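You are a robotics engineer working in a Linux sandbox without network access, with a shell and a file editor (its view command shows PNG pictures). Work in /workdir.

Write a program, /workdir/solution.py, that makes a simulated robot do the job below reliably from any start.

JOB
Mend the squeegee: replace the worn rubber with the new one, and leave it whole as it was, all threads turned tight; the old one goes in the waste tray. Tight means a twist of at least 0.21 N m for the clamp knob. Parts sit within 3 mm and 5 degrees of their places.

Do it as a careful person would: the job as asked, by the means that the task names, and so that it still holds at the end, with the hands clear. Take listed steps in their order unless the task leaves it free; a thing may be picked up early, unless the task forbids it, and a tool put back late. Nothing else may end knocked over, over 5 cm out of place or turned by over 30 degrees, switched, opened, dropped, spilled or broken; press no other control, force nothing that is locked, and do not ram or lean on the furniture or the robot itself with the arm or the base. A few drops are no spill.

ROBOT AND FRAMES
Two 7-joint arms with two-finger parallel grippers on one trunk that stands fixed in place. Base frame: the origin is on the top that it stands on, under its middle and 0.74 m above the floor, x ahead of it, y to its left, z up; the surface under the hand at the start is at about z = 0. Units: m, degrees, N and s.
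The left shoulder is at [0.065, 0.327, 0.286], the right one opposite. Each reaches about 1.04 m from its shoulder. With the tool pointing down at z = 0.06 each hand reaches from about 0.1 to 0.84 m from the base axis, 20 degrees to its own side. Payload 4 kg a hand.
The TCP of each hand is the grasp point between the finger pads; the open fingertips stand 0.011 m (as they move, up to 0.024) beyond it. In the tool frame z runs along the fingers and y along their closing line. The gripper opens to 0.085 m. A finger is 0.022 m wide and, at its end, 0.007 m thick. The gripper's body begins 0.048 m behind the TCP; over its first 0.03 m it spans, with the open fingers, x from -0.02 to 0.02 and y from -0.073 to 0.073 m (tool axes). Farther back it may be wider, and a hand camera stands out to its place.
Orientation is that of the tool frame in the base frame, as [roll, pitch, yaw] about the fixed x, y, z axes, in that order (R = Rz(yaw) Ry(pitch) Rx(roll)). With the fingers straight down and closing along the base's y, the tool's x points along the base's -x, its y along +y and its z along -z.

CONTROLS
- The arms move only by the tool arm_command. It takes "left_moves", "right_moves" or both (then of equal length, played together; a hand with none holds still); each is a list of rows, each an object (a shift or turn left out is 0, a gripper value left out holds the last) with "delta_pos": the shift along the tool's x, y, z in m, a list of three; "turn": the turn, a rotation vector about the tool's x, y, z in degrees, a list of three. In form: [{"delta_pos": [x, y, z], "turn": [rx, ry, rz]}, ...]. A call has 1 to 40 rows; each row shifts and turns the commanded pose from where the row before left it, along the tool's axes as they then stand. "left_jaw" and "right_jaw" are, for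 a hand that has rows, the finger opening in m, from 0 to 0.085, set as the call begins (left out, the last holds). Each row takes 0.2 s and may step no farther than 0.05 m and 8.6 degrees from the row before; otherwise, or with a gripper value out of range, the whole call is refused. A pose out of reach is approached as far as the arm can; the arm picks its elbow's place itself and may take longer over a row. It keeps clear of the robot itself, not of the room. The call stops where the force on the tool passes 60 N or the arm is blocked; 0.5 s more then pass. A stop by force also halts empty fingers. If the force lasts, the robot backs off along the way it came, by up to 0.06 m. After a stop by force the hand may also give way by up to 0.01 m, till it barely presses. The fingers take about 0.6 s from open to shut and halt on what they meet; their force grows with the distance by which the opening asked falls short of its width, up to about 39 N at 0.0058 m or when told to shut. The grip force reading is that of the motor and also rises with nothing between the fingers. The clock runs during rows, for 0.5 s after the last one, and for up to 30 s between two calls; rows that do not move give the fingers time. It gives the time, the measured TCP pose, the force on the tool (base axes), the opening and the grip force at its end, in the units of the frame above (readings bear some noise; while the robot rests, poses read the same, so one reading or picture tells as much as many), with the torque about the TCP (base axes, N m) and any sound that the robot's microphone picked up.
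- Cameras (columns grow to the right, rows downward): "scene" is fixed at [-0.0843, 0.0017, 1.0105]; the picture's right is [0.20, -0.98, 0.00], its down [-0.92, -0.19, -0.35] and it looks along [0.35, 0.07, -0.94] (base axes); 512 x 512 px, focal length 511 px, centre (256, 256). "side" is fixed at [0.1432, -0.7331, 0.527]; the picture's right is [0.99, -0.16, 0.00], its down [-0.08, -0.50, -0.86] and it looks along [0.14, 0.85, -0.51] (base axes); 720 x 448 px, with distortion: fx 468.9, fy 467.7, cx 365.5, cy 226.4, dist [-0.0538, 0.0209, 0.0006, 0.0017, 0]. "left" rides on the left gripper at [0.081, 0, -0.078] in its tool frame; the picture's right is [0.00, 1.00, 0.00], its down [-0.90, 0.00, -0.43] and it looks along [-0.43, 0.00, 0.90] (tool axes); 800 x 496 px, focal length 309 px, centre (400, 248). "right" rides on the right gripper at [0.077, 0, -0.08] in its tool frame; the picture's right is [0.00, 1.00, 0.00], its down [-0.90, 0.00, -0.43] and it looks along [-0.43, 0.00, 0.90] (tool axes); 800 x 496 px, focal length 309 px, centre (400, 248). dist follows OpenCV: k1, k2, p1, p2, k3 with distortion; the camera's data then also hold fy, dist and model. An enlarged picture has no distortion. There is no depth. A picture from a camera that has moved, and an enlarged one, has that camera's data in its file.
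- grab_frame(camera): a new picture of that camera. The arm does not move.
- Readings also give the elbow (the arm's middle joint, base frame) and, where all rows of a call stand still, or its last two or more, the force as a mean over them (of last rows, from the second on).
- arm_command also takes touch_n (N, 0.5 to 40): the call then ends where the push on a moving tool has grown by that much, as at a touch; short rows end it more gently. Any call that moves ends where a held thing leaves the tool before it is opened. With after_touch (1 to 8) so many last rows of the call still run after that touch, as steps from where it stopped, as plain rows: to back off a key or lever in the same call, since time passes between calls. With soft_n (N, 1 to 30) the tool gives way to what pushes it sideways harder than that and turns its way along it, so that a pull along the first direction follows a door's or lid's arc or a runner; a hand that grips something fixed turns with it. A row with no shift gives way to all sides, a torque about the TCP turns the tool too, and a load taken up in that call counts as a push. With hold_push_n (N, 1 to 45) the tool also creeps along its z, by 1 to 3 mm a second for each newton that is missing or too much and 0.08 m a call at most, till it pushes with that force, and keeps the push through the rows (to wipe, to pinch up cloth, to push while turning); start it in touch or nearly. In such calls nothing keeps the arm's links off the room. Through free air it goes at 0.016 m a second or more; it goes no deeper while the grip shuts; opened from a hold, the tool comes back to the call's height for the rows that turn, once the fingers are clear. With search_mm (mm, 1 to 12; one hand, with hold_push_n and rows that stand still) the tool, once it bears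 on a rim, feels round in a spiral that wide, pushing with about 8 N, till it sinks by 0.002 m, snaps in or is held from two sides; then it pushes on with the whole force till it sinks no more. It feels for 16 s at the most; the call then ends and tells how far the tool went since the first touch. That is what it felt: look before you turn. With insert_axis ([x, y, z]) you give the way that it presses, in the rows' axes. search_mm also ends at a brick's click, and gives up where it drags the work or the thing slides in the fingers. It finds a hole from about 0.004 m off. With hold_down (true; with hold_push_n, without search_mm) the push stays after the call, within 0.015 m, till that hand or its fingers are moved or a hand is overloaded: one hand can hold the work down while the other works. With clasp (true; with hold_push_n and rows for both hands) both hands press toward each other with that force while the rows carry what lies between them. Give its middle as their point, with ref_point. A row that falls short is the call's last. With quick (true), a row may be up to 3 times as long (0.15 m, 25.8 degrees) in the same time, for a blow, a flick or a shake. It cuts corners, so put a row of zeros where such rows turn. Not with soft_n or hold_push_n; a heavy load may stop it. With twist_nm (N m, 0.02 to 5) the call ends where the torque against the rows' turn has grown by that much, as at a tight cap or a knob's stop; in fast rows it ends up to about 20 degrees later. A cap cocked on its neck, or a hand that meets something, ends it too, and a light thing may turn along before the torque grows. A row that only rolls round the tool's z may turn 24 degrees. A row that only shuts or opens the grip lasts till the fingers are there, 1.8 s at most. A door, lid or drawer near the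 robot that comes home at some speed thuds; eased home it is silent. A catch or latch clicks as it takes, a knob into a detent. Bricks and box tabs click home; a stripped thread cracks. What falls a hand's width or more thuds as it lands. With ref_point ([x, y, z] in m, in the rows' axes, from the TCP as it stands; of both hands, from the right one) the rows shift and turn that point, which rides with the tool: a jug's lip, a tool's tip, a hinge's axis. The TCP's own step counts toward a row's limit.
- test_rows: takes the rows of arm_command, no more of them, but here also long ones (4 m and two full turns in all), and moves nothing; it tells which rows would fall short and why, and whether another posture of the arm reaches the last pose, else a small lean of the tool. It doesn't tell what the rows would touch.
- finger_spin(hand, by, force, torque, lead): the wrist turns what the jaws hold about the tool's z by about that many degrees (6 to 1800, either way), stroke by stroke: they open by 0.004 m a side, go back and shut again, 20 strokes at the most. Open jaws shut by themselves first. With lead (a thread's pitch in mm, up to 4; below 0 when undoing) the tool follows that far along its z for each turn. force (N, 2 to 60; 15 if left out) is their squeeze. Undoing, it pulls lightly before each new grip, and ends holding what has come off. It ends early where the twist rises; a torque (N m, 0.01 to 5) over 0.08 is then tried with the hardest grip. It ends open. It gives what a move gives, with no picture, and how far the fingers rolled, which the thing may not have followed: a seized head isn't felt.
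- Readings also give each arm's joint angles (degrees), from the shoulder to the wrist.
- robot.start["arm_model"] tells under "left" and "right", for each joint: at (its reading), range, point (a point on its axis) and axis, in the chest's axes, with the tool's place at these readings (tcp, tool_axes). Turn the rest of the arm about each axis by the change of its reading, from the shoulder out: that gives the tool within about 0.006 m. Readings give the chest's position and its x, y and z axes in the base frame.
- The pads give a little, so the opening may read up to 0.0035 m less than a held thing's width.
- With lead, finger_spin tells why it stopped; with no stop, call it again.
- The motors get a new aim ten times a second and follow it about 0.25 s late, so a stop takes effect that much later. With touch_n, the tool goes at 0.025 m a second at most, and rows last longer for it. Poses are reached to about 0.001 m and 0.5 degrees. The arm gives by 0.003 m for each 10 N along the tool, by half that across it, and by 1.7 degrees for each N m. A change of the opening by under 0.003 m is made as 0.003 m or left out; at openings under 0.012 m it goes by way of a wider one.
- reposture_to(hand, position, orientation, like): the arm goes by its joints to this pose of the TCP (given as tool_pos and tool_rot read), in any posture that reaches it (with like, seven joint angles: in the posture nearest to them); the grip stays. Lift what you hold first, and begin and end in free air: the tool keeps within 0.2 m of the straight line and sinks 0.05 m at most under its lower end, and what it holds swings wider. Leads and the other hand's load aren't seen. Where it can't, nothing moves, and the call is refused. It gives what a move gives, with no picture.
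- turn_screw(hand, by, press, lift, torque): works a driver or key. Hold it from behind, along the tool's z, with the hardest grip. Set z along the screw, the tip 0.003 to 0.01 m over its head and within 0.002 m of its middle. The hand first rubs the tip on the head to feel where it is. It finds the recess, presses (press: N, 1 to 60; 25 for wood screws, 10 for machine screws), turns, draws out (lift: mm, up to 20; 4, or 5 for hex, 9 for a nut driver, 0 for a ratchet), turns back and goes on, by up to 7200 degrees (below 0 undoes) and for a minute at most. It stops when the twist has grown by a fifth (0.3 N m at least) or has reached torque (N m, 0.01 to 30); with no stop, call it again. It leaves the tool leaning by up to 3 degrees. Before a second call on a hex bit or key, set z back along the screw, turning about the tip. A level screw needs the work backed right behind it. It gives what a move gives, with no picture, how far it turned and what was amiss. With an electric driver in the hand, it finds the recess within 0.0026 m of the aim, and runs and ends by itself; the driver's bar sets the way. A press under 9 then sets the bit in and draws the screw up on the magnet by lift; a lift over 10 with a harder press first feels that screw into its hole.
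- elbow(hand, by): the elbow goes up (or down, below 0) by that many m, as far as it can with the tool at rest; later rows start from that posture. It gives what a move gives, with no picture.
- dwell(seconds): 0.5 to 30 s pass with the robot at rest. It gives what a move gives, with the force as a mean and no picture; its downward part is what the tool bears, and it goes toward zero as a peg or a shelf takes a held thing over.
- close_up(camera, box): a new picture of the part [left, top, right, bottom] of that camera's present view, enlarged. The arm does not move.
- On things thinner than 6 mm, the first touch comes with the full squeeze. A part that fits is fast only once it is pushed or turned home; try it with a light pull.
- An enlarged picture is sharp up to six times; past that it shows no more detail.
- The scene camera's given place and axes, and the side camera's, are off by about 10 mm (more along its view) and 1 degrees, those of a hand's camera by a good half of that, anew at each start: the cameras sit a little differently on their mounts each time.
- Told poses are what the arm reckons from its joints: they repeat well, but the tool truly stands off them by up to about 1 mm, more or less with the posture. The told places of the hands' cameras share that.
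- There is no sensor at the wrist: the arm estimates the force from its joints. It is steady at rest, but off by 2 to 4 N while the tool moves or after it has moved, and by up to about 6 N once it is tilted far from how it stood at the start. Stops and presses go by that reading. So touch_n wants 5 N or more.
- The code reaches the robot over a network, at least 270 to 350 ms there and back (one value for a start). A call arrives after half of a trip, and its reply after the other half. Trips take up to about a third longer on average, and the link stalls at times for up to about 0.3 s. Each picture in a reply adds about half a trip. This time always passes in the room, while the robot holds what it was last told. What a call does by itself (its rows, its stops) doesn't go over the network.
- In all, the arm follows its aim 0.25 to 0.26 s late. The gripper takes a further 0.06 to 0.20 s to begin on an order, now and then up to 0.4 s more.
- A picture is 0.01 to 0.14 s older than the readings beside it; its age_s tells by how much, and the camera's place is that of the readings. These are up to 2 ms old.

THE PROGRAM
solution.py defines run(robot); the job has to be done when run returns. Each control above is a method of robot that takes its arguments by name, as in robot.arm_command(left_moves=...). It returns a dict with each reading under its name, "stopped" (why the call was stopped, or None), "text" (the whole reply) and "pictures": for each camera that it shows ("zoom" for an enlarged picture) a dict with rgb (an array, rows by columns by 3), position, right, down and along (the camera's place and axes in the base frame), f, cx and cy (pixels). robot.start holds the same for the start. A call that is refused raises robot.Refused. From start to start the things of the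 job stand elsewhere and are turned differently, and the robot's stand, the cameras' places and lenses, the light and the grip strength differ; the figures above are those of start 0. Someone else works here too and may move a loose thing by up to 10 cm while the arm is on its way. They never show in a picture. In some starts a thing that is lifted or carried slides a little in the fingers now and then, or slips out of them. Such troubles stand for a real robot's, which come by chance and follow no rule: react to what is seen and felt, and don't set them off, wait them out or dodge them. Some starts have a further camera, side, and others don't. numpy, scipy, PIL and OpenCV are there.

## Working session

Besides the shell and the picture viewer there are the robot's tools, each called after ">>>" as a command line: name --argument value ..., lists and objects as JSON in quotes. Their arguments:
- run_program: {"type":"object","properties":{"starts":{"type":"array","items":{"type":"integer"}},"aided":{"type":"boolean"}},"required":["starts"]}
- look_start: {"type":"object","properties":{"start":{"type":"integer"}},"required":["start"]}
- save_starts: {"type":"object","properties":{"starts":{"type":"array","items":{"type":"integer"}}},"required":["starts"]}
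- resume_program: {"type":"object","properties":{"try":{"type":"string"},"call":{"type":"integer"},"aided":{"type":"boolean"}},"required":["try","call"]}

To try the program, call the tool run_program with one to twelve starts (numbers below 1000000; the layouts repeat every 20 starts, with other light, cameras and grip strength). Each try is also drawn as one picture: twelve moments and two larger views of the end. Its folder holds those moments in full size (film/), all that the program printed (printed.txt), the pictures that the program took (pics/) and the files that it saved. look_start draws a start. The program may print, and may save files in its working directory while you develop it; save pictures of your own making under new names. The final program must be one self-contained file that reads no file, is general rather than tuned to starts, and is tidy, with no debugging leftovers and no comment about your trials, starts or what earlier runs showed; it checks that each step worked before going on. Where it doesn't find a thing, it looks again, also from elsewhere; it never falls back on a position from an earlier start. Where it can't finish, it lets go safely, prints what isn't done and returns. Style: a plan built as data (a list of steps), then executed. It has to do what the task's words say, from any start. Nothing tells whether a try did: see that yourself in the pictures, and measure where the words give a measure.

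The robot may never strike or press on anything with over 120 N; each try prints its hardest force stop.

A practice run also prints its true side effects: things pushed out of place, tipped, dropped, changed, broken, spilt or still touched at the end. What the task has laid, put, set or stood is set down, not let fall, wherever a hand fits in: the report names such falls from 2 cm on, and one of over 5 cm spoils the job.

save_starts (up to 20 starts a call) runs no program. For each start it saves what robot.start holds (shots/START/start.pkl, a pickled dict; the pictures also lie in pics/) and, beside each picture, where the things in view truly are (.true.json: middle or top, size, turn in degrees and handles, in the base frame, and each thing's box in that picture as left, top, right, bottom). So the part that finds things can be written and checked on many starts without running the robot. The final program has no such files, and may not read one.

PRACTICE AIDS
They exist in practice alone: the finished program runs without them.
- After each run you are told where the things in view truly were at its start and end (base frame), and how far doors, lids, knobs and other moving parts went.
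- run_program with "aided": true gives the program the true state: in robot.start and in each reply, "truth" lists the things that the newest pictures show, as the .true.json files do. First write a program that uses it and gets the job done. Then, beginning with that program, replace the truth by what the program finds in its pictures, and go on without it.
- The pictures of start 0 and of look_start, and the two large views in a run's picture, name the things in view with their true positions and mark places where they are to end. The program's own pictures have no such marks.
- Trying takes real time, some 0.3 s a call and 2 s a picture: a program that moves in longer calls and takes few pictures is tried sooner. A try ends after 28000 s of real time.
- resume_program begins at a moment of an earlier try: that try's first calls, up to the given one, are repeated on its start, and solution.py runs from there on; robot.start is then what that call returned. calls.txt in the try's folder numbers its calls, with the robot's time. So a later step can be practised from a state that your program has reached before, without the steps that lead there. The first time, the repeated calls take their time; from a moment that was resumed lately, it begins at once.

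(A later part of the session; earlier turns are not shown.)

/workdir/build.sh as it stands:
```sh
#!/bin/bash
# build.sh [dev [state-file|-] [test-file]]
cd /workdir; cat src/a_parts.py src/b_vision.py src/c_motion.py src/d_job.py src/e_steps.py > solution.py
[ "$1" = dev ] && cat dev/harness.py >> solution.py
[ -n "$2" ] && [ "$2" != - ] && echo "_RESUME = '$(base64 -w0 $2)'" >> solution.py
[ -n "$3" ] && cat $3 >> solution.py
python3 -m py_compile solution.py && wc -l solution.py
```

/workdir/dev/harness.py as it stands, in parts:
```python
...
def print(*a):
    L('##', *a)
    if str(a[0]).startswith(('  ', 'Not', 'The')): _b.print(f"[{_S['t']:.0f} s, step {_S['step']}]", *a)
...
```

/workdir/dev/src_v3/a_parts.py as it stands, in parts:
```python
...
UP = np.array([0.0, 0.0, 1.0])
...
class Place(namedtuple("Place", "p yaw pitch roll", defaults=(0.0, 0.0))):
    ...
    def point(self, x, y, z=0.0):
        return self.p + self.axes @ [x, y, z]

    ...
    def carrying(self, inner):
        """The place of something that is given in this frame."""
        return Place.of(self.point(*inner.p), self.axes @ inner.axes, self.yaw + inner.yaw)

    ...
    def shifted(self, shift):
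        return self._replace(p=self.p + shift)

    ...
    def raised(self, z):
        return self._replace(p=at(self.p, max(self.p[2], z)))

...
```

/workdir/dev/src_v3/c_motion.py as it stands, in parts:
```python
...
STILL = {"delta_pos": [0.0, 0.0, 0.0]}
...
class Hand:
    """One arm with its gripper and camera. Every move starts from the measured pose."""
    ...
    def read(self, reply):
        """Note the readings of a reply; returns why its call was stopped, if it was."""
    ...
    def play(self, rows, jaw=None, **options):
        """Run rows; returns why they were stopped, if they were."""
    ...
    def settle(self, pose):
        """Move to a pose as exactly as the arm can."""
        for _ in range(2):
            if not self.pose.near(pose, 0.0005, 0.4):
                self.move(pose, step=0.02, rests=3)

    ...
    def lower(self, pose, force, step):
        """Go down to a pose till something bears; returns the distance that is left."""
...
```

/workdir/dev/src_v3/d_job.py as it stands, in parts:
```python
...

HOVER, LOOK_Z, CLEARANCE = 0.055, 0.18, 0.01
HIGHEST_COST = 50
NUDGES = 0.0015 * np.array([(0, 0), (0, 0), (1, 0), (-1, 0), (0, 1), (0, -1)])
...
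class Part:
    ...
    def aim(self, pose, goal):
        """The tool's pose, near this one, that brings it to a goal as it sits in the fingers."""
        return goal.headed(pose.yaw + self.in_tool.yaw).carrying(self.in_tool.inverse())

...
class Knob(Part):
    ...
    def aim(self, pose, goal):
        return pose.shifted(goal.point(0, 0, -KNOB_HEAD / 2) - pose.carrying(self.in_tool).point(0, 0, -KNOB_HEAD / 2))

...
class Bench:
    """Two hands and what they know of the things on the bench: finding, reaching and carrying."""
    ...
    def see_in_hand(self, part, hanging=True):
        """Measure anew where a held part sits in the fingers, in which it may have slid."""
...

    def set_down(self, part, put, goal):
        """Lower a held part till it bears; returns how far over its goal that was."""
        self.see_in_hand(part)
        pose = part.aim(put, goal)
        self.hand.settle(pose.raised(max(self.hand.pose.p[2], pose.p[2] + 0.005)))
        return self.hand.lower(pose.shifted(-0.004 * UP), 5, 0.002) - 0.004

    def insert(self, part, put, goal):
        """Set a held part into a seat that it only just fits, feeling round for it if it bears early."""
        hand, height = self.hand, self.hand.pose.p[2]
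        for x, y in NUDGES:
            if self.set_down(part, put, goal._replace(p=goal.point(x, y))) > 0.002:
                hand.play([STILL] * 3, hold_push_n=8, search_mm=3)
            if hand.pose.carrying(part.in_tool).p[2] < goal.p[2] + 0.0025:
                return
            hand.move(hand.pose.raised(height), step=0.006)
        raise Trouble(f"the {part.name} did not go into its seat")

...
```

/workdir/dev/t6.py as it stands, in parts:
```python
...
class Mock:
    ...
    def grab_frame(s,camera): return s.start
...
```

View /tmp/m501.png

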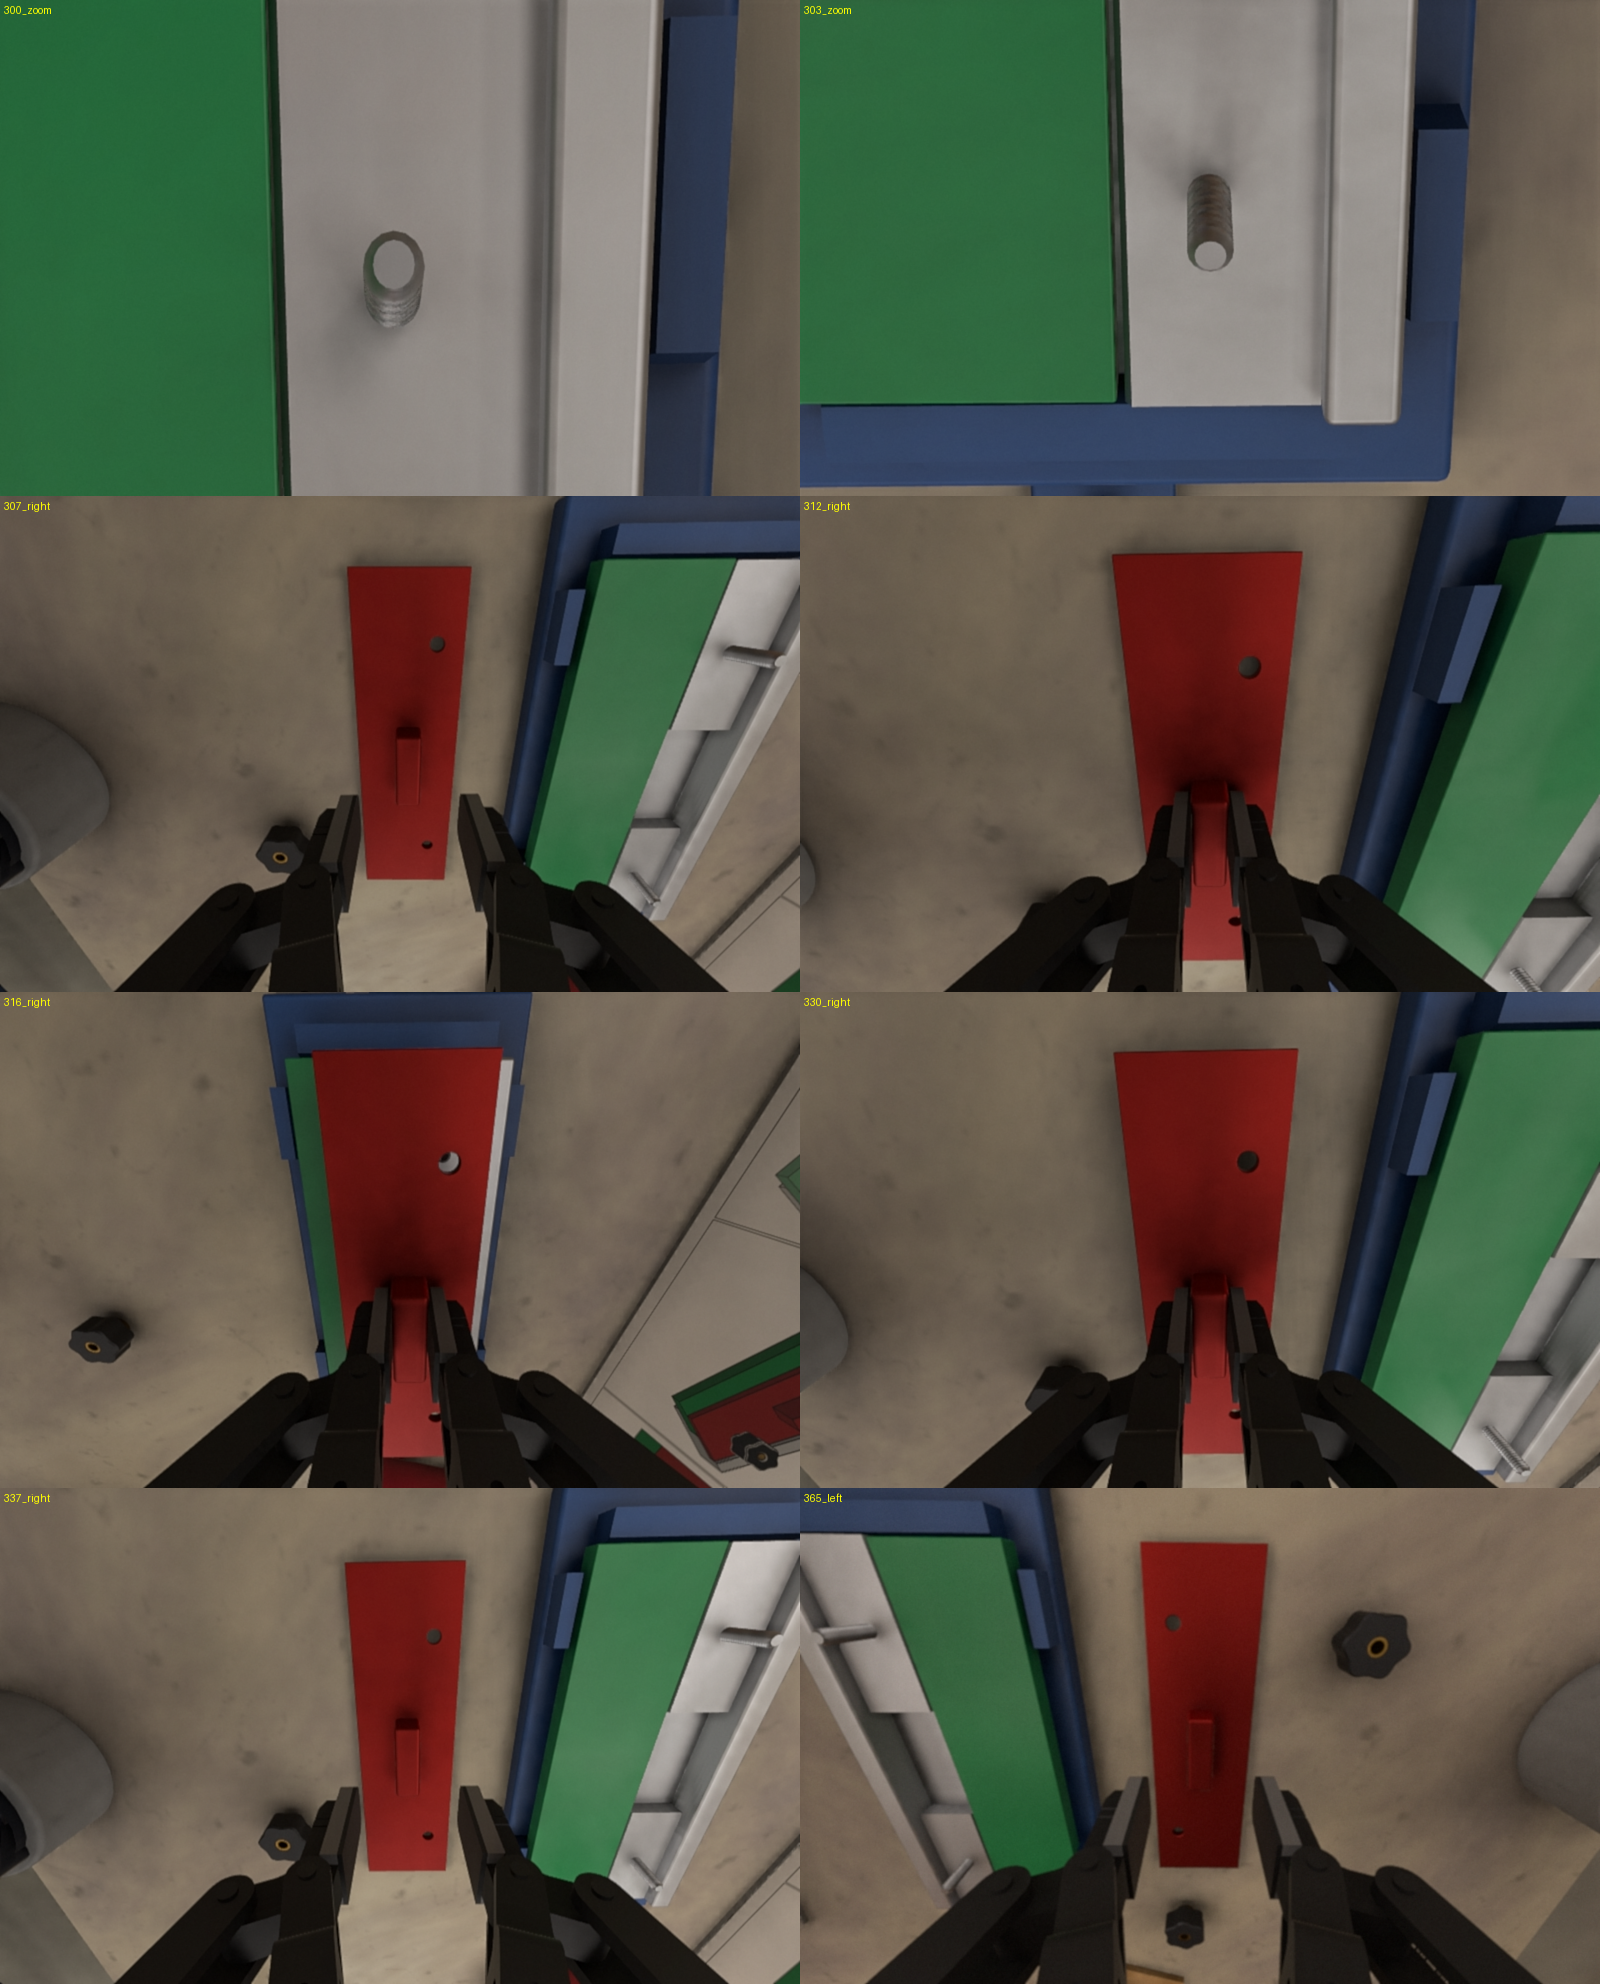

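```bash
cd /workdir && cat > solution.py <<'E'
def show(tag, r):
    print('==', tag)
    print('\n'.join(l for l in r['text'].split('\n') if not l.startswith(('left_', 'chest', 'left joints'))))
    for t in r.get('truth') or []:
        if t['name'] in ('clamp bar', 'new rubber', 'squeegee holder'):
            print('   ', {k: v for k, v in t.items() if k not in ('box', 'handles', 'size')})

def run(robot):
    show('start', robot.start)
    show('dwell', robot.dwell(seconds=0.5))
    show('frame', robot.grab_frame(camera='right'))
    show('side', robot.grab_frame(camera='side'))
    robot.close_up(camera='right', box=[380, 120, 520, 220])
    robot.close_up(camera='right', box=[370, 390, 480, 470])
E
```

```text
(no output)
```

>>> resume_program --try "036_start501" --call 275 --aided true

```text
start 501: the program ran to its end; ended at 524 s after 5 calls; force stops 0; side effects: clamp bar is still touched; picture: runs/037_start501/film.png
truly, at the start (base frame, m): new rubber middle [0.316, 0.317, 0.019], turned -113.0 degrees; clamp bar middle [0.364, 0.01, 0.04], turned -90.0 degrees; clamp knob middle [0.378, 0.076, 0.045], turned -90.0 degrees; clamp knob middle [0.378, -0.056, 0.045], turned -90.0 degrees; worn rubber middle [0.34, 0.01, 0.025], turned -90.0 degrees; waste top [0.355, -0.339, 0.004], turned -109.0 degrees; squeegee leaflet middle [0.612, -0.05, 0.133], turned -101.0 degrees; squeegee holder middle [0.37, 0.01, 0.032], turned -90.0 degrees; ribbed rest middle [0.316, 0.317, 0.007], turned -113.0 degrees; waste tray middle [0.355, -0.339, 0.015], turned -109.0 degrees; carton middle [0.72, -0.45, 0.04], turned -85.0 degrees
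truly, at the end (base frame, m): new rubber middle [0.34, 0.01, 0.025], turned -90.0 degrees; clamp bar middle [0.363, 0.009, 0.042], turned -90.0 degrees; clamp knob middle [0.25, 0.161, 0.011], turned 36.0 degrees; clamp knob middle [0.16, -0.05, 0.011], turned 56.0 degrees; worn rubber middle [0.355, -0.34, 0.009], turned -109.0 degrees; waste top [0.355, -0.339, 0.004], turned -109.0 degrees; squeegee holder middle [0.37, 0.009, 0.032], turned -90.0 degrees; squeegee leaflet middle [0.612, -0.05, 0.133], turned -101.0 degrees; ribbed rest middle [0.317, 0.318, 0.007], turned -113.0 degrees; waste tray middle [0.355, -0.339, 0.015], turned -109.0 degrees
== start
t: 520.3
right_tool_pos: [0.3634, 0.0166, 0.0674]
right_tool_rot: [-179.7, -0.4, 89.8]
right_force: [-0.5, -0.1, -1.8]
right_ft_torque: [0.08, -0.09, 0.26]
right_grip_width: 0.0139
right_gripper_force: 31.3
right_joint angles: [36.9, 39.5, -17.2, 101.7, 15.8, 41.1, 27.4]
right_elbow: [0.2761, -0.1748, 0.612]
right joints allow a turn about the tool's z of: [270.0, -190.0]
stopped in row 14 (right hand): the force on the tool changed by as much as was asked; the commanded pose now lies on the row's line, as far along as the tool got
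    {'name': 'new rubber', 'centre': [0.34, 0.01, 0.025], 'yaw': -90.0, 'tilt': 0, 'foot_top_z': [0.02, 0.03]}
    {'name': 'clamp bar', 'centre': [0.363, 0.009, 0.042], 'yaw': -90.0, 'tilt': 1, 'foot_top_z': [0.029, 0.054]}
    {'name': 'squeegee holder', 'centre': [0.37, 0.009, 0.032], 'yaw': -90.0, 'tilt': 0, 'foot_top_z': [0.014, 0.049]}
== dwell
t: 521.6
right_tool_pos: [0.3634, 0.0166, 0.0679]
right_tool_rot: [-179.7, -0.4, 89.8]
right_force: [-0.6, -0.3, -2.0]
right_mean force: [-0.52, -0.21, -1.86]
right_ft_torque: [0.09, -0.08, 0.24]
right_grip_width: 0.0139
right_gripper_force: 31.8
right_joint angles: [37.0, 39.4, -17.2, 101.7, 15.8, 41.2, 27.4]
right_elbow: [0.2761, -0.1748, 0.612]
    {'name': 'new rubber', 'centre': [0.34, 0.01, 0.025], 'yaw': -90.0, 'tilt': 0, 'foot_top_z': [0.02, 0.03]}
    {'name': 'clamp bar', 'centre': [0.363, 0.009, 0.042], 'yaw': -90.0, 'tilt': 1, 'foot_top_z': [0.03, 0.055]}
    {'name': 'squeegee holder', 'centre': [0.37, 0.009, 0.032], 'yaw': -90.0, 'tilt': 0, 'foot_top_z': [0.014, 0.049]}
== frame
taken
    {'name': 'new rubber', 'centre': [0.34, 0.01, 0.025], 'yaw': -90.0, 'tilt': 0, 'foot_top_z': [0.02, 0.03]}
    {'name': 'clamp bar', 'centre': [0.363, 0.009, 0.042], 'yaw': -90.0, 'tilt': 1, 'foot_top_z': [0.03, 0.055]}
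    {'name': 'squeegee holder', 'centre': [0.37, 0.009, 0.032], 'yaw': -90.0, 'tilt': 0, 'foot_top_z': [0.014, 0.049]}
== side
taken
    {'name': 'new rubber', 'centre': [0.34, 0.01, 0.025], 'yaw': -90.0, 'tilt': 0, 'foot_top_z': [0.02, 0.03]}
    {'name': 'clamp bar', 'centre': [0.363, 0.009, 0.042], 'yaw': -90.0, 'tilt': 1, 'foot_top_z': [0.03, 0.055]}
    {'name': 'squeegee holder', 'centre': [0.37, 0.009, 0.032], 'yaw': -90.0, 'tilt': 0, 'foot_top_z': [0.014, 0.049]}
```

>>> resume_program --try "036_start501" --call 278 --aided true

```text
start 501: the program ran to its end; ended at 544 s after 5 calls; force stops 1, the hardest at 60 N; side effects: clamp bar is still touched; picture: runs/038_start501/film.png
truly, at the start (base frame, m): new rubber middle [0.316, 0.317, 0.019], turned -113.0 degrees; clamp bar middle [0.364, 0.01, 0.04], turned -90.0 degrees; clamp knob middle [0.378, 0.076, 0.045], turned -90.0 degrees; clamp knob middle [0.378, -0.056, 0.045], turned -90.0 degrees; worn rubber middle [0.34, 0.01, 0.025], turned -90.0 degrees; waste top [0.355, -0.339, 0.004], turned -109.0 degrees; squeegee leaflet middle [0.612, -0.05, 0.133], turned -101.0 degrees; squeegee holder middle [0.37, 0.01, 0.032], turned -90.0 degrees; ribbed rest middle [0.316, 0.317, 0.007], turned -113.0 degrees; waste tray middle [0.355, -0.339, 0.015], turned -109.0 degrees; carton middle [0.72, -0.45, 0.04], turned -85.0 degrees
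truly, at the end (base frame, m): new rubber middle [0.339, 0.01, 0.025], turned -90.0 degrees; clamp bar middle [0.363, 0.009, 0.041], turned -91.0 degrees; clamp knob middle [0.25, 0.161, 0.011], turned 36.0 degrees; clamp knob middle [0.16, -0.05, 0.011], turned 56.0 degrees; worn rubber middle [0.355, -0.34, 0.009], turned -109.0 degrees; waste top [0.355, -0.339, 0.004], turned -109.0 degrees; squeegee holder middle [0.369, 0.009, 0.032], turned -90.0 degrees; squeegee leaflet middle [0.612, -0.05, 0.133], turned -101.0 degrees; ribbed rest middle [0.317, 0.318, 0.007], turned -113.0 degrees; waste tray middle [0.355, -0.339, 0.015], turned -109.0 degrees
== start
t: 540.9
right_tool_pos: [0.3632, 0.0164, 0.0644]
right_tool_rot: [179.2, -0.9, 88.9]
right_force: [4.6, 0.2, 4.3]
right_mean force: [0.5, 0.47, 5.53]
right_ft_torque: [0.2, -0.06, 0.41]
right_grip_width: 0.0139
right_gripper_force: 31.7
right_joint angles: [37.7, 39.1, -16.4, 103.1, 16.6, 38.8, 25.5]
right_elbow: [0.272, -0.1728, 0.6132]
right joints allow a turn about the tool's z of: [270.0, -190.0]
the right tool went since the first touch: [-0.0005, -0.0011, -0.0007]
    {'name': 'new rubber', 'centre': [0.339, 0.01, 0.025], 'yaw': -90.0, 'tilt': 0, 'foot_top_z': [0.02, 0.029]}
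    {'name': 'clamp bar', 'centre': [0.363, 0.009, 0.04], 'yaw': -91.0, 'tilt': 0, 'foot_top_z': [0.029, 0.05]}
    {'name': 'squeegee holder', 'centre': [0.37, 0.009, 0.032], 'yaw': -90.0, 'tilt': 0, 'foot_top_z': [0.014, 0.049]}
== dwell
t: 541.9
right_tool_pos: [0.3629, 0.0162, 0.0641]
right_tool_rot: [179.2, -1.0, 89.2]
right_force: [-0.2, 1.3, -1.6]
right_mean force: [3.72, -0.12, 10.93]
right_ft_torque: [0.05, -0.13, 0.21]
right_grip_width: 0.0139
right_gripper_force: 32.1
right_joint angles: [37.6, 39.1, -16.6, 103.3, 16.6, 38.7, 25.7]
right_elbow: [0.2731, -0.174, 0.613]
stops so far: 1, the hardest at 60 N
stopped (right hand): the force on the tool passed its limit at 60 N (the readings are from after the stop); the commanded pose is now the measured one
    {'name': 'new rubber', 'centre': [0.339, 0.01, 0.025], 'yaw': -90.0, 'tilt': 0, 'foot_top_z': [0.02, 0.03]}
    {'name': 'clamp bar', 'centre': [0.363, 0.009, 0.041], 'yaw': -91.0, 'tilt': 1, 'foot_top_z': [0.03, 0.052]}
    {'name': 'squeegee holder', 'centre': [0.369, 0.009, 0.032], 'yaw': -90.0, 'tilt': 0, 'foot_top_z': [0.014, 0.049]}
== frame
taken
    {'name': 'new rubber', 'centre': [0.339, 0.01, 0.025], 'yaw': -90.0, 'tilt': 0, 'foot_top_z': [0.02, 0.03]}
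    {'name': 'clamp bar', 'centre': [0.363, 0.009, 0.041], 'yaw': -91.0, 'tilt': 1, 'foot_top_z': [0.03, 0.052]}
    {'name': 'squeegee holder', 'centre': [0.369, 0.009, 0.032], 'yaw': -90.0, 'tilt': 0, 'foot_top_z': [0.014, 0.049]}
== side
taken
    {'name': 'new rubber', 'centre': [0.339, 0.01, 0.025], 'yaw': -90.0, 'tilt': 0, 'foot_top_z': [0.02, 0.03]}
    {'name': 'clamp bar', 'centre': [0.363, 0.009, 0.041], 'yaw': -91.0, 'tilt': 1, 'foot_top_z': [0.03, 0.052]}
    {'name': 'squeegee holder', 'centre': [0.369, 0.009, 0.032], 'yaw': -90.0, 'tilt': 0, 'foot_top_z': [0.014, 0.049]}
```

```bash
cd /workdir && cp solution.py dev/probe_501.py && ./build.sh && cmp solution.py dev/clean_v3.py && echo restored
python3 - <<'E'
import numpy as np
from PIL import Image
import glob
def width(f):
    a=np.asarray(Image.open(f).convert('RGB')).astype(float)
    red=a[...,0]-a[...,1]
    out=[]
    for row in (80,120,220):
        r=red[row-3:row+4].mean(0); m=np.flatnonzero(r[280:540]>0.5*np.median(r[380:440])+8)
        out.append(int(m[-1]-m[0]+1))
    return out
for f in ['runs/036_start501/pics/312_right.png','runs/036_start501/pics/316_right.png']+sorted(glob.glob('runs/037_start501/pics/*_right.png'))+sorted(glob.glob('runs/038_start501/pics/*_right.png'))+['runs/036_start501/pics/330_right.png']:
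    print(f,width(f))
E
python3 - <<'E'
import itertools
for d in ('036_start508','036_start502','036_start515'):
    L=[l.split() for l in open(f'/workdir/runs/{d}/calls.txt')]
    print(d,[(g[0][0],g[-1][0],len(g)) for k,g in ((k,list(g)) for k,g in itertools.groupby(L,key=lambda l:l[3])) if k=='arm_command' and len(g)>30])
E
```

```text
1588 solution.py
restored
runs/036_start501/pics/312_right.png [185, 177, 154]
runs/036_start501/pics/316_right.png [185, 175, 153]
runs/037_start501/pics/323_right.png [180, 171, 149]
runs/038_start501/pics/327_right.png [181, 172, 151]
runs/036_start501/pics/330_right.png [180, 171, 150]
036_start508 [('69', '107', 39), ('126', '164', 39), ('367', '452', 86), ('480', '554', 75)]
036_start502 [('71', '109', 39), ('128', '166', 39), ('306', '382', 77), ('412', '493', 82)]
036_start515 [('72', '110', 39), ('131', '169', 39), ('333', '425', 93), ('482', '560', 79)]
```

```bash
cd /workdir && python3 - <<'E'
D='/workdir/src/d_job.py'; E_='/workdir/src/e_steps.py'
def sub(f,a,b):
    s=open(f).read(); assert s.count(a)==1,(s.count(a),a); open(f,'w').write(s.replace(a,b))
sub(D,'HOVER, LOOK_Z, CLEARANCE = 0.055, 0.18, 0.01\n','HOVER, LOOK_Z, CLEARANCE, SEATED = 0.055, 0.18, 0.01, 0.0025\n')
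sub(D,'''    def set_down(self, part, put, goal):
''','''    def shortfall(self, part, put, goal):
        """How far over its goal a held part is. Where it seems to be, it may only have slid down in the fingers."""
        if self.hand.pose.p[2] - part.aim(put, goal).p[2] >= SEATED:
            self.see_in_hand(part)
        return self.hand.pose.p[2] - part.aim(put, goal).p[2]

    def set_down(self, part, put, goal):
''')
sub(D,'''        return self.hand.lower(pose.shifted(-0.004 * UP), 5, 0.002) - 0.004
''','''        self.hand.lower(pose.shifted(-0.004 * UP), 5, 0.002)
        return self.shortfall(part, put, goal)
''')
sub(D,'''            if self.set_down(part, put, goal._replace(p=goal.point(x, y))) > 0.002:
                hand.play([STILL] * 3, hold_push_n=8, search_mm=3)
            if hand.pose.carrying(part.in_tool).p[2] < goal.p[2] + 0.0025:
                return
''','''            if self.set_down(part, put, goal._replace(p=goal.point(x, y))) < SEATED:
                return
            hand.play([STILL] * 3, hold_push_n=8, search_mm=3)
            if self.shortfall(part, put, goal) < SEATED:
                return
''')
E
cat dev/test_rim.py; sed -n 80,140p dev/harness.py
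```

```text
def _TEST(job):
    job.worn.grips = job.new.grips = RUBBER_GRIPS
    print('  result', perform(job, Step('', job.throw_out_worn)))
    job.retire()
class _P(_pickle.Pickler):
    def persistent_id(s, o):
        if isinstance(o, _Robot): return ('robot',)
        if isinstance(o, (type, Slab, Grip)):
            for k, v in globals().items():
                if v is o and not k.startswith('_'): return ('g', k)
class _U(_pickle.Unpickler):
    def persistent_load(s, i): return _S['robot'] if i[0] == 'robot' else globals()[i[1]]
def _dump(job):
    f = _io.BytesIO(); rgb = job.scene and job.scene.rgb
    if job.scene: job.scene.rgb = rgb.astype(np.uint8)
    _P(f).dump((job, _S['step'], _S['n']))
    if job.scene: job.scene.rgb = rgb
    open(f"state{_S['n']:04d}.z", 'wb').write(_zlib.compress(f.getvalue()))
_old_attempt = attempt
def attempt(job, action, *arguments):
    if action.__name__ not in ('let_go', 'straighten'): _dump(job); L('  state', _S['step'], action.__name__)
    return _old_attempt(job, action, *arguments)
_old_perform = perform
def perform(job, step):
    _S['step'] += 1
    return _old_perform(job, step)
_run = run
def run(robot):
    t0 = _time.time(); _S['robot'] = robot = _Robot(robot)
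    try:
        if _RESUME:
            job, step, _S['n'] = _U(_io.BytesIO(_zlib.decompress(_b64.b64decode(_RESUME)))).load()
            job.scene.rgb = job.scene.rgb.astype(np.float32); _S['step'] = step - 1
            if _TEST: _TEST(job)
            else:
                for s in make_plan(job)[step - 1:]:
                    print(s.aim)
                    if not perform(job, s): print('Not done', s.aim); break
        elif _TEST: _TEST(Mending(robot))
        else: _run(robot)
    except Exception:
        L(_tb.format_exc()); _b.print(_tb.format_exc())
    _b.print('real', round(_time.time() - t0), 'robot', _S['t'])
```

```bash
cd /workdir && cat > dev/test_slide.py <<'E'

def _set_down(self, part, put, goal):
    self.see_in_hand(part)
    true = part.in_tool
    part.in_tool = part.in_tool.shifted(0.0035 * UP)
    pose = part.aim(put, goal)
    self.hand.settle(pose.raised(max(self.hand.pose.p[2], pose.p[2] + 0.009)))
    self.hand.lower(pose.shifted(-0.004 * UP), 5, 0.002)
    before = self.hand.pose.p[2] - pose.p[2]
    after = self.shortfall(part, put, goal)
    print(f'   {part.name}: seemed {before * 1e3:.1f} mm over, measured {after * 1e3:.1f}; in-hand change {(part.in_tool.p - true.p) * 1e3}')
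    return after
Bench.set_down = _set_down
_old_play = Hand.play
def _play(h, rows, jaw=None, **o):
    if 'search_mm' in o: print('   SEARCH')
    return _old_play(h, rows, jaw, **o)
Hand.play = _play
E
./build.sh dev - dev/test_slide.py
```

```text
1732 solution.py
```

>>> run_program --starts '[501,7,14,16]' --aided true

```text
start 501: the program ran to its end; ended at 973 s after 555 calls; force stops 0; side effects: none; picture: runs/039_start501/film.png
truly, at the start (base frame, m): new rubber middle [0.316, 0.317, 0.019], turned -113.0 degrees; clamp bar middle [0.364, 0.01, 0.04], turned -90.0 degrees; clamp knob middle [0.378, 0.076, 0.045], turned -90.0 degrees; clamp knob middle [0.378, -0.056, 0.045], turned -90.0 degrees; worn rubber middle [0.34, 0.01, 0.025], turned -90.0 degrees; waste top [0.355, -0.339, 0.004], turned -109.0 degrees; squeegee leaflet middle [0.612, -0.05, 0.133], turned -101.0 degrees; squeegee holder middle [0.37, 0.01, 0.032], turned -90.0 degrees; ribbed rest middle [0.316, 0.317, 0.007], turned -113.0 degrees; waste tray middle [0.355, -0.339, 0.015], turned -109.0 degrees; carton middle [0.72, -0.45, 0.04], turned -85.0 degrees
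truly, at the end (base frame, m): new rubber middle [0.34, 0.01, 0.025], turned -91.0 degrees; clamp bar middle [0.364, 0.009, 0.04], turned -90.0 degrees; clamp knob middle [0.378, 0.075, 0.045], turned -1.0 degrees; clamp knob middle [0.378, -0.057, 0.045], turned -14.0 degrees; worn rubber middle [0.355, -0.34, 0.009], turned -108.0 degrees; waste top [0.355, -0.339, 0.004], turned -109.0 degrees
[242 s, step 4]    first knob: seemed 1.7 mm over, measured 1.7; in-hand change [0.  0.  3.5]
[382 s, step 5]    second knob: seemed 2.7 mm over, measured -0.8; in-hand change [0. 0. 0.]
[416 s, step 6]    clamp bar: seemed 2.6 mm over, measured -0.9; in-hand change [-0.   0.  -0.1]
[460 s, step 7]    worn rubber: seemed 1.3 mm over, measured 1.3; in-hand change [0.  0.  3.5]
[502 s, step 8]    new rubber: seemed 2.4 mm over, measured 2.4; in-hand change [0.  0.  3.5]
[540 s, step 9]    clamp bar: seemed 2.5 mm over, measured 2.5; in-hand change [0.  0.  3.5]
[576 s, step 10]    the first knob does not lie as expected
[612 s, step 10]    first knob: seemed 3.3 mm over, measured -0.3; in-hand change [ 0.  -0.1 -0.1]
[769 s, step 11]    tight at 0.33 N m
[803 s, step 12]    second knob: seemed 3.2 mm over, measured -0.1; in-hand change [ 0.  -0.   0.2]
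[963 s, step 13]    tight at 0.32 N m
[973 s, step 14] The squeegee is mended.
real 978 robot 972.8

start 7: the program ran to its end; ended at 951 s after 484 calls; force stops 0; side effects: none; picture: runs/039_start7/film.png
truly, at the start (base frame, m): new rubber middle [0.357, -0.089, 0.019], turned 10.0 degrees; clamp bar middle [0.59, 0.014, 0.04], turned 0.0 degrees; clamp knob middle [0.524, 0.028, 0.045], turned 0.0 degrees; clamp knob middle [0.656, 0.028, 0.045], turned 0.0 degrees; worn rubber middle [0.59, -0.01, 0.025], turned 0.0 degrees; waste top [0.864, -0.089, 0.004], turned -23.0 degrees; squeegee leaflet middle [0.516, 0.273, 0.133], turned -11.0 degrees; squeegee holder middle [0.59, 0.02, 0.032], turned 0.0 degrees; ribbed rest middle [0.357, -0.089, 0.007], turned 10.0 degrees
truly, at the end (base frame, m): new rubber middle [0.59, -0.01, 0.025], turned 0.0 degrees; clamp bar middle [0.59, 0.014, 0.04], turned 0.0 degrees; clamp knob middle [0.524, 0.029, 0.045], turned 81.0 degrees; clamp knob middle [0.656, 0.028, 0.045], turned 76.0 degrees; worn rubber middle [0.867, -0.089, 0.009], turned -23.0 degrees; waste top [0.864, -0.089, 0.004], turned -23.0 degrees; squeegee leaflet middle [0.516, 0.273, 0.133], turned -11.0 degrees
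[198 s, step 4]    first knob: seemed 3.1 mm over, measured -0.4; in-hand change [-0. -0.  0.]
[359 s, step 5]    second knob: seemed 3.0 mm over, measured -0.5; in-hand change [ 0.  -0.1  0. ]
[395 s, step 6]    clamp bar: seemed 3.0 mm over, measured -0.5; in-hand change [-0.3  0.1 -0.3]
[440 s, step 7]    worn rubber: seemed 1.8 mm over, measured 1.8; in-hand change [0.  0.  3.5]
[482 s, step 8]    new rubber: seemed 3.3 mm over, measured 0.5; in-hand change [-0.2 -0.1  0.8]
[528 s, step 9]    clamp bar: seemed 2.3 mm over, measured 2.3; in-hand change [0.  0.  3.5]
[567 s, step 10]    first knob: seemed 3.0 mm over, measured -0.5; in-hand change [ 0.   0.1 -0.1]
[728 s, step 11]    tight at 0.32 N m
[761 s, step 12]    second knob: seemed 3.2 mm over, measured -0.3; in-hand change [0.  0.1 0. ]
[934 s, step 13]    tight at 0.34 N m
[950 s, step 14] The squeegee is mended.
real 921 robot 950.4

start 14: the program ran to its end; ended at 1084 s after 558 calls; force stops 0; side effects: none; picture: runs/039_start14/film.png
truly, at the start (base frame, m): new rubber middle [0.262, 0.215, 0.019], turned -80.0 degrees; clamp bar middle [0.214, -0.04, 0.04], turned -90.0 degrees; clamp knob middle [0.228, 0.026, 0.045], turned -90.0 degrees; clamp knob middle [0.228, -0.106, 0.045], turned -90.0 degrees; worn rubber middle [0.19, -0.04, 0.025], turned -90.0 degrees; waste top [0.244, -0.355, 0.004], turned -89.0 degrees; carton middle [0.57, -0.5, 0.04], turned -85.0 degrees; squeegee leaflet middle [0.454, -0.063, 0.133], turned -91.0 degrees; squeegee holder middle [0.22, -0.04, 0.032], turned -90.0 degrees; ribbed rest middle [0.262, 0.215, 0.007], turned -80.0 degrees; waste tray middle [0.244, -0.355, 0.015], turned -89.0 degrees
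truly, at the end (base frame, m): new rubber middle [0.189, -0.04, 0.025], turned -90.0 degrees; clamp bar middle [0.213, -0.041, 0.04], turned -90.0 degrees; clamp knob middle [0.229, 0.026, 0.045], turned 2.0 degrees; clamp knob middle [0.228, -0.106, 0.045], turned -7.0 degrees; worn rubber middle [0.244, -0.357, 0.009], turned -89.0 degrees; waste top [0.244, -0.356, 0.004], turned -89.0 degrees
[288 s, step 4]    first knob: seemed 2.1 mm over, measured 2.1; in-hand change [0.  0.  3.5]
[438 s, step 5]    second knob: seemed -1.6 mm over, measured -1.6; in-hand change [0.  0.  3.5]
[500 s, step 6]    clamp bar: seemed 3.5 mm over, measured 0.5; in-hand change [-0.2  0.   0. ]
[546 s, step 7]    worn rubber: seemed 2.0 mm over, measured 2.0; in-hand change [0.  0.  3.5]
[606 s, step 8]    new rubber: seemed 4.1 mm over, measured 1.2; in-hand change [-0.1  0.2  0.6]
[667 s, step 9]    clamp bar: seemed 3.4 mm over, measured -0.1; in-hand change [-0.1 -0.4  0.2]
[725 s, step 10]    first knob: seemed 3.4 mm over, measured -0.2; in-hand change [ 0.  0. -0.]
[884 s, step 11]    tight at 0.32 N m
[918 s, step 12]    second knob: seemed 3.2 mm over, measured -0.6; in-hand change [ 0.  -0.  -0.3]
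[1072 s, step 13]    tight at 0.34 N m
[1083 s, step 14] The squeegee is mended.
real 1065 robot 1083.3

start 16: the program ran to its end; ended at 1102 s after 593 calls; force stops 0; side effects: none; picture: runs/039_start16/film.png
truly, at the start (base frame, m): new rubber middle [0.183, 0.34, 0.019], turned -92.0 degrees; clamp bar middle [0.264, 0.06, 0.04], turned -90.0 degrees; clamp knob middle [0.278, 0.126, 0.045], turned -90.0 degrees; clamp knob middle [0.278, -0.006, 0.045], turned -90.0 degrees; worn rubber middle [0.24, 0.06, 0.025], turned -90.0 degrees; waste top [0.317, -0.245, 0.004], turned -122.0 degrees; squeegee leaflet middle [0.576, -0.048, 0.133], turned -89.0 degrees; waste tray middle [0.317, -0.245, 0.015], turned -122.0 degrees; squeegee holder middle [0.27, 0.06, 0.032], turned -90.0 degrees; ribbed rest middle [0.183, 0.34, 0.007], turned -92.0 degrees; carton middle [0.62, -0.4, 0.04], turned -85.0 degrees
truly, at the end (base frame, m): new rubber middle [0.24, 0.06, 0.025], turned -90.0 degrees; clamp bar middle [0.264, 0.059, 0.04], turned -90.0 degrees; clamp knob middle [0.278, 0.126, 0.045], turned -21.0 degrees; clamp knob middle [0.278, -0.006, 0.045], turned -3.0 degrees; worn rubber middle [0.318, -0.246, 0.009], turned -122.0 degrees; waste top [0.317, -0.245, 0.004], turned -122.0 degrees
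[253 s, step 4]    first knob: seemed 2.1 mm over, measured 2.1; in-hand change [0.  0.  3.5]
[419 s, step 5]    second knob: seemed 2.7 mm over, measured -0.8; in-hand change [-0.  0.  0.]
[475 s, step 6]    clamp bar: seemed 2.9 mm over, measured -0.8; in-hand change [-0.1 -0.1 -0.2]
[521 s, step 7]    worn rubber: seemed 2.3 mm over, measured 2.3; in-hand change [0.  0.  3.5]
[571 s, step 8]    new rubber: seemed 2.4 mm over, measured 2.4; in-hand change [0.  0.  3.5]
[629 s, step 8]    new rubber: seemed 5.5 mm over, measured 2.5; in-hand change [ 0.2 -0.1  0.6]
[669 s, step 9]    clamp bar: seemed 2.8 mm over, measured -0.5; in-hand change [-0.1  0.2  0.2]
[710 s, step 10]    first knob: seemed 3.3 mm over, measured -0.4; in-hand change [ 0.  -0.  -0.2]
[878 s, step 11]    tight at 0.27 N m
[928 s, step 12]    second knob: seemed 3.6 mm over, measured -0.1; in-hand change [ 0.  -0.1 -0.2]
[1090 s, step 13]    tight at 0.33 N m
[1102 s, step 14] The squeegee is mended.
real 1080 robot 1101.6
```

```bash
cd /workdir && ./build.sh
```

```text
1596 solution.py
```

```bash
cd /workdir && ./build.sh && diff dev/clean_v3.py solution.py; grep -c "HARNESS\|_TEST\|truth" solution.py; cp solution.py dev/clean_v4.py; rm -rf dev/src_v4; cp -r src dev/src_v4
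```

```text
1596 solution.py
779c779
< HOVER, LOOK_Z, CLEARANCE = 0.055, 0.18, 0.01
---
> HOVER, LOOK_Z, CLEARANCE, SEATED = 0.055, 0.18, 0.01, 0.0025
1262a1263,1268
>     def shortfall(self, part, put, goal):
>         """How far over its goal a held part is. Where it seems to be, it may only have slid down in the fingers."""
>         if self.hand.pose.p[2] - part.aim(put, goal).p[2] >= SEATED:
>             self.see_in_hand(part)
>         return self.hand.pose.p[2] - part.aim(put, goal).p[2]
> 
1268c1274,1275
<         return self.hand.lower(pose.shifted(-0.004 * UP), 5, 0.002) - 0.004
---
>         self.hand.lower(pose.shifted(-0.004 * UP), 5, 0.002)
>         return self.shortfall(part, put, goal)
1274,1276c1281,1284
<             if self.set_down(part, put, goal._replace(p=goal.point(x, y))) > 0.002:
<                 hand.play([STILL] * 3, hold_push_n=8, search_mm=3)
<             if hand.pose.carrying(part.in_tool).p[2] < goal.p[2] + 0.0025:
---
>             if self.set_down(part, put, goal._replace(p=goal.point(x, y))) < SEATED:
>                 return
>             hand.play([STILL] * 3, hold_push_n=8, search_mm=3)
>             if self.shortfall(part, put, goal) < SEATED:
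0
```

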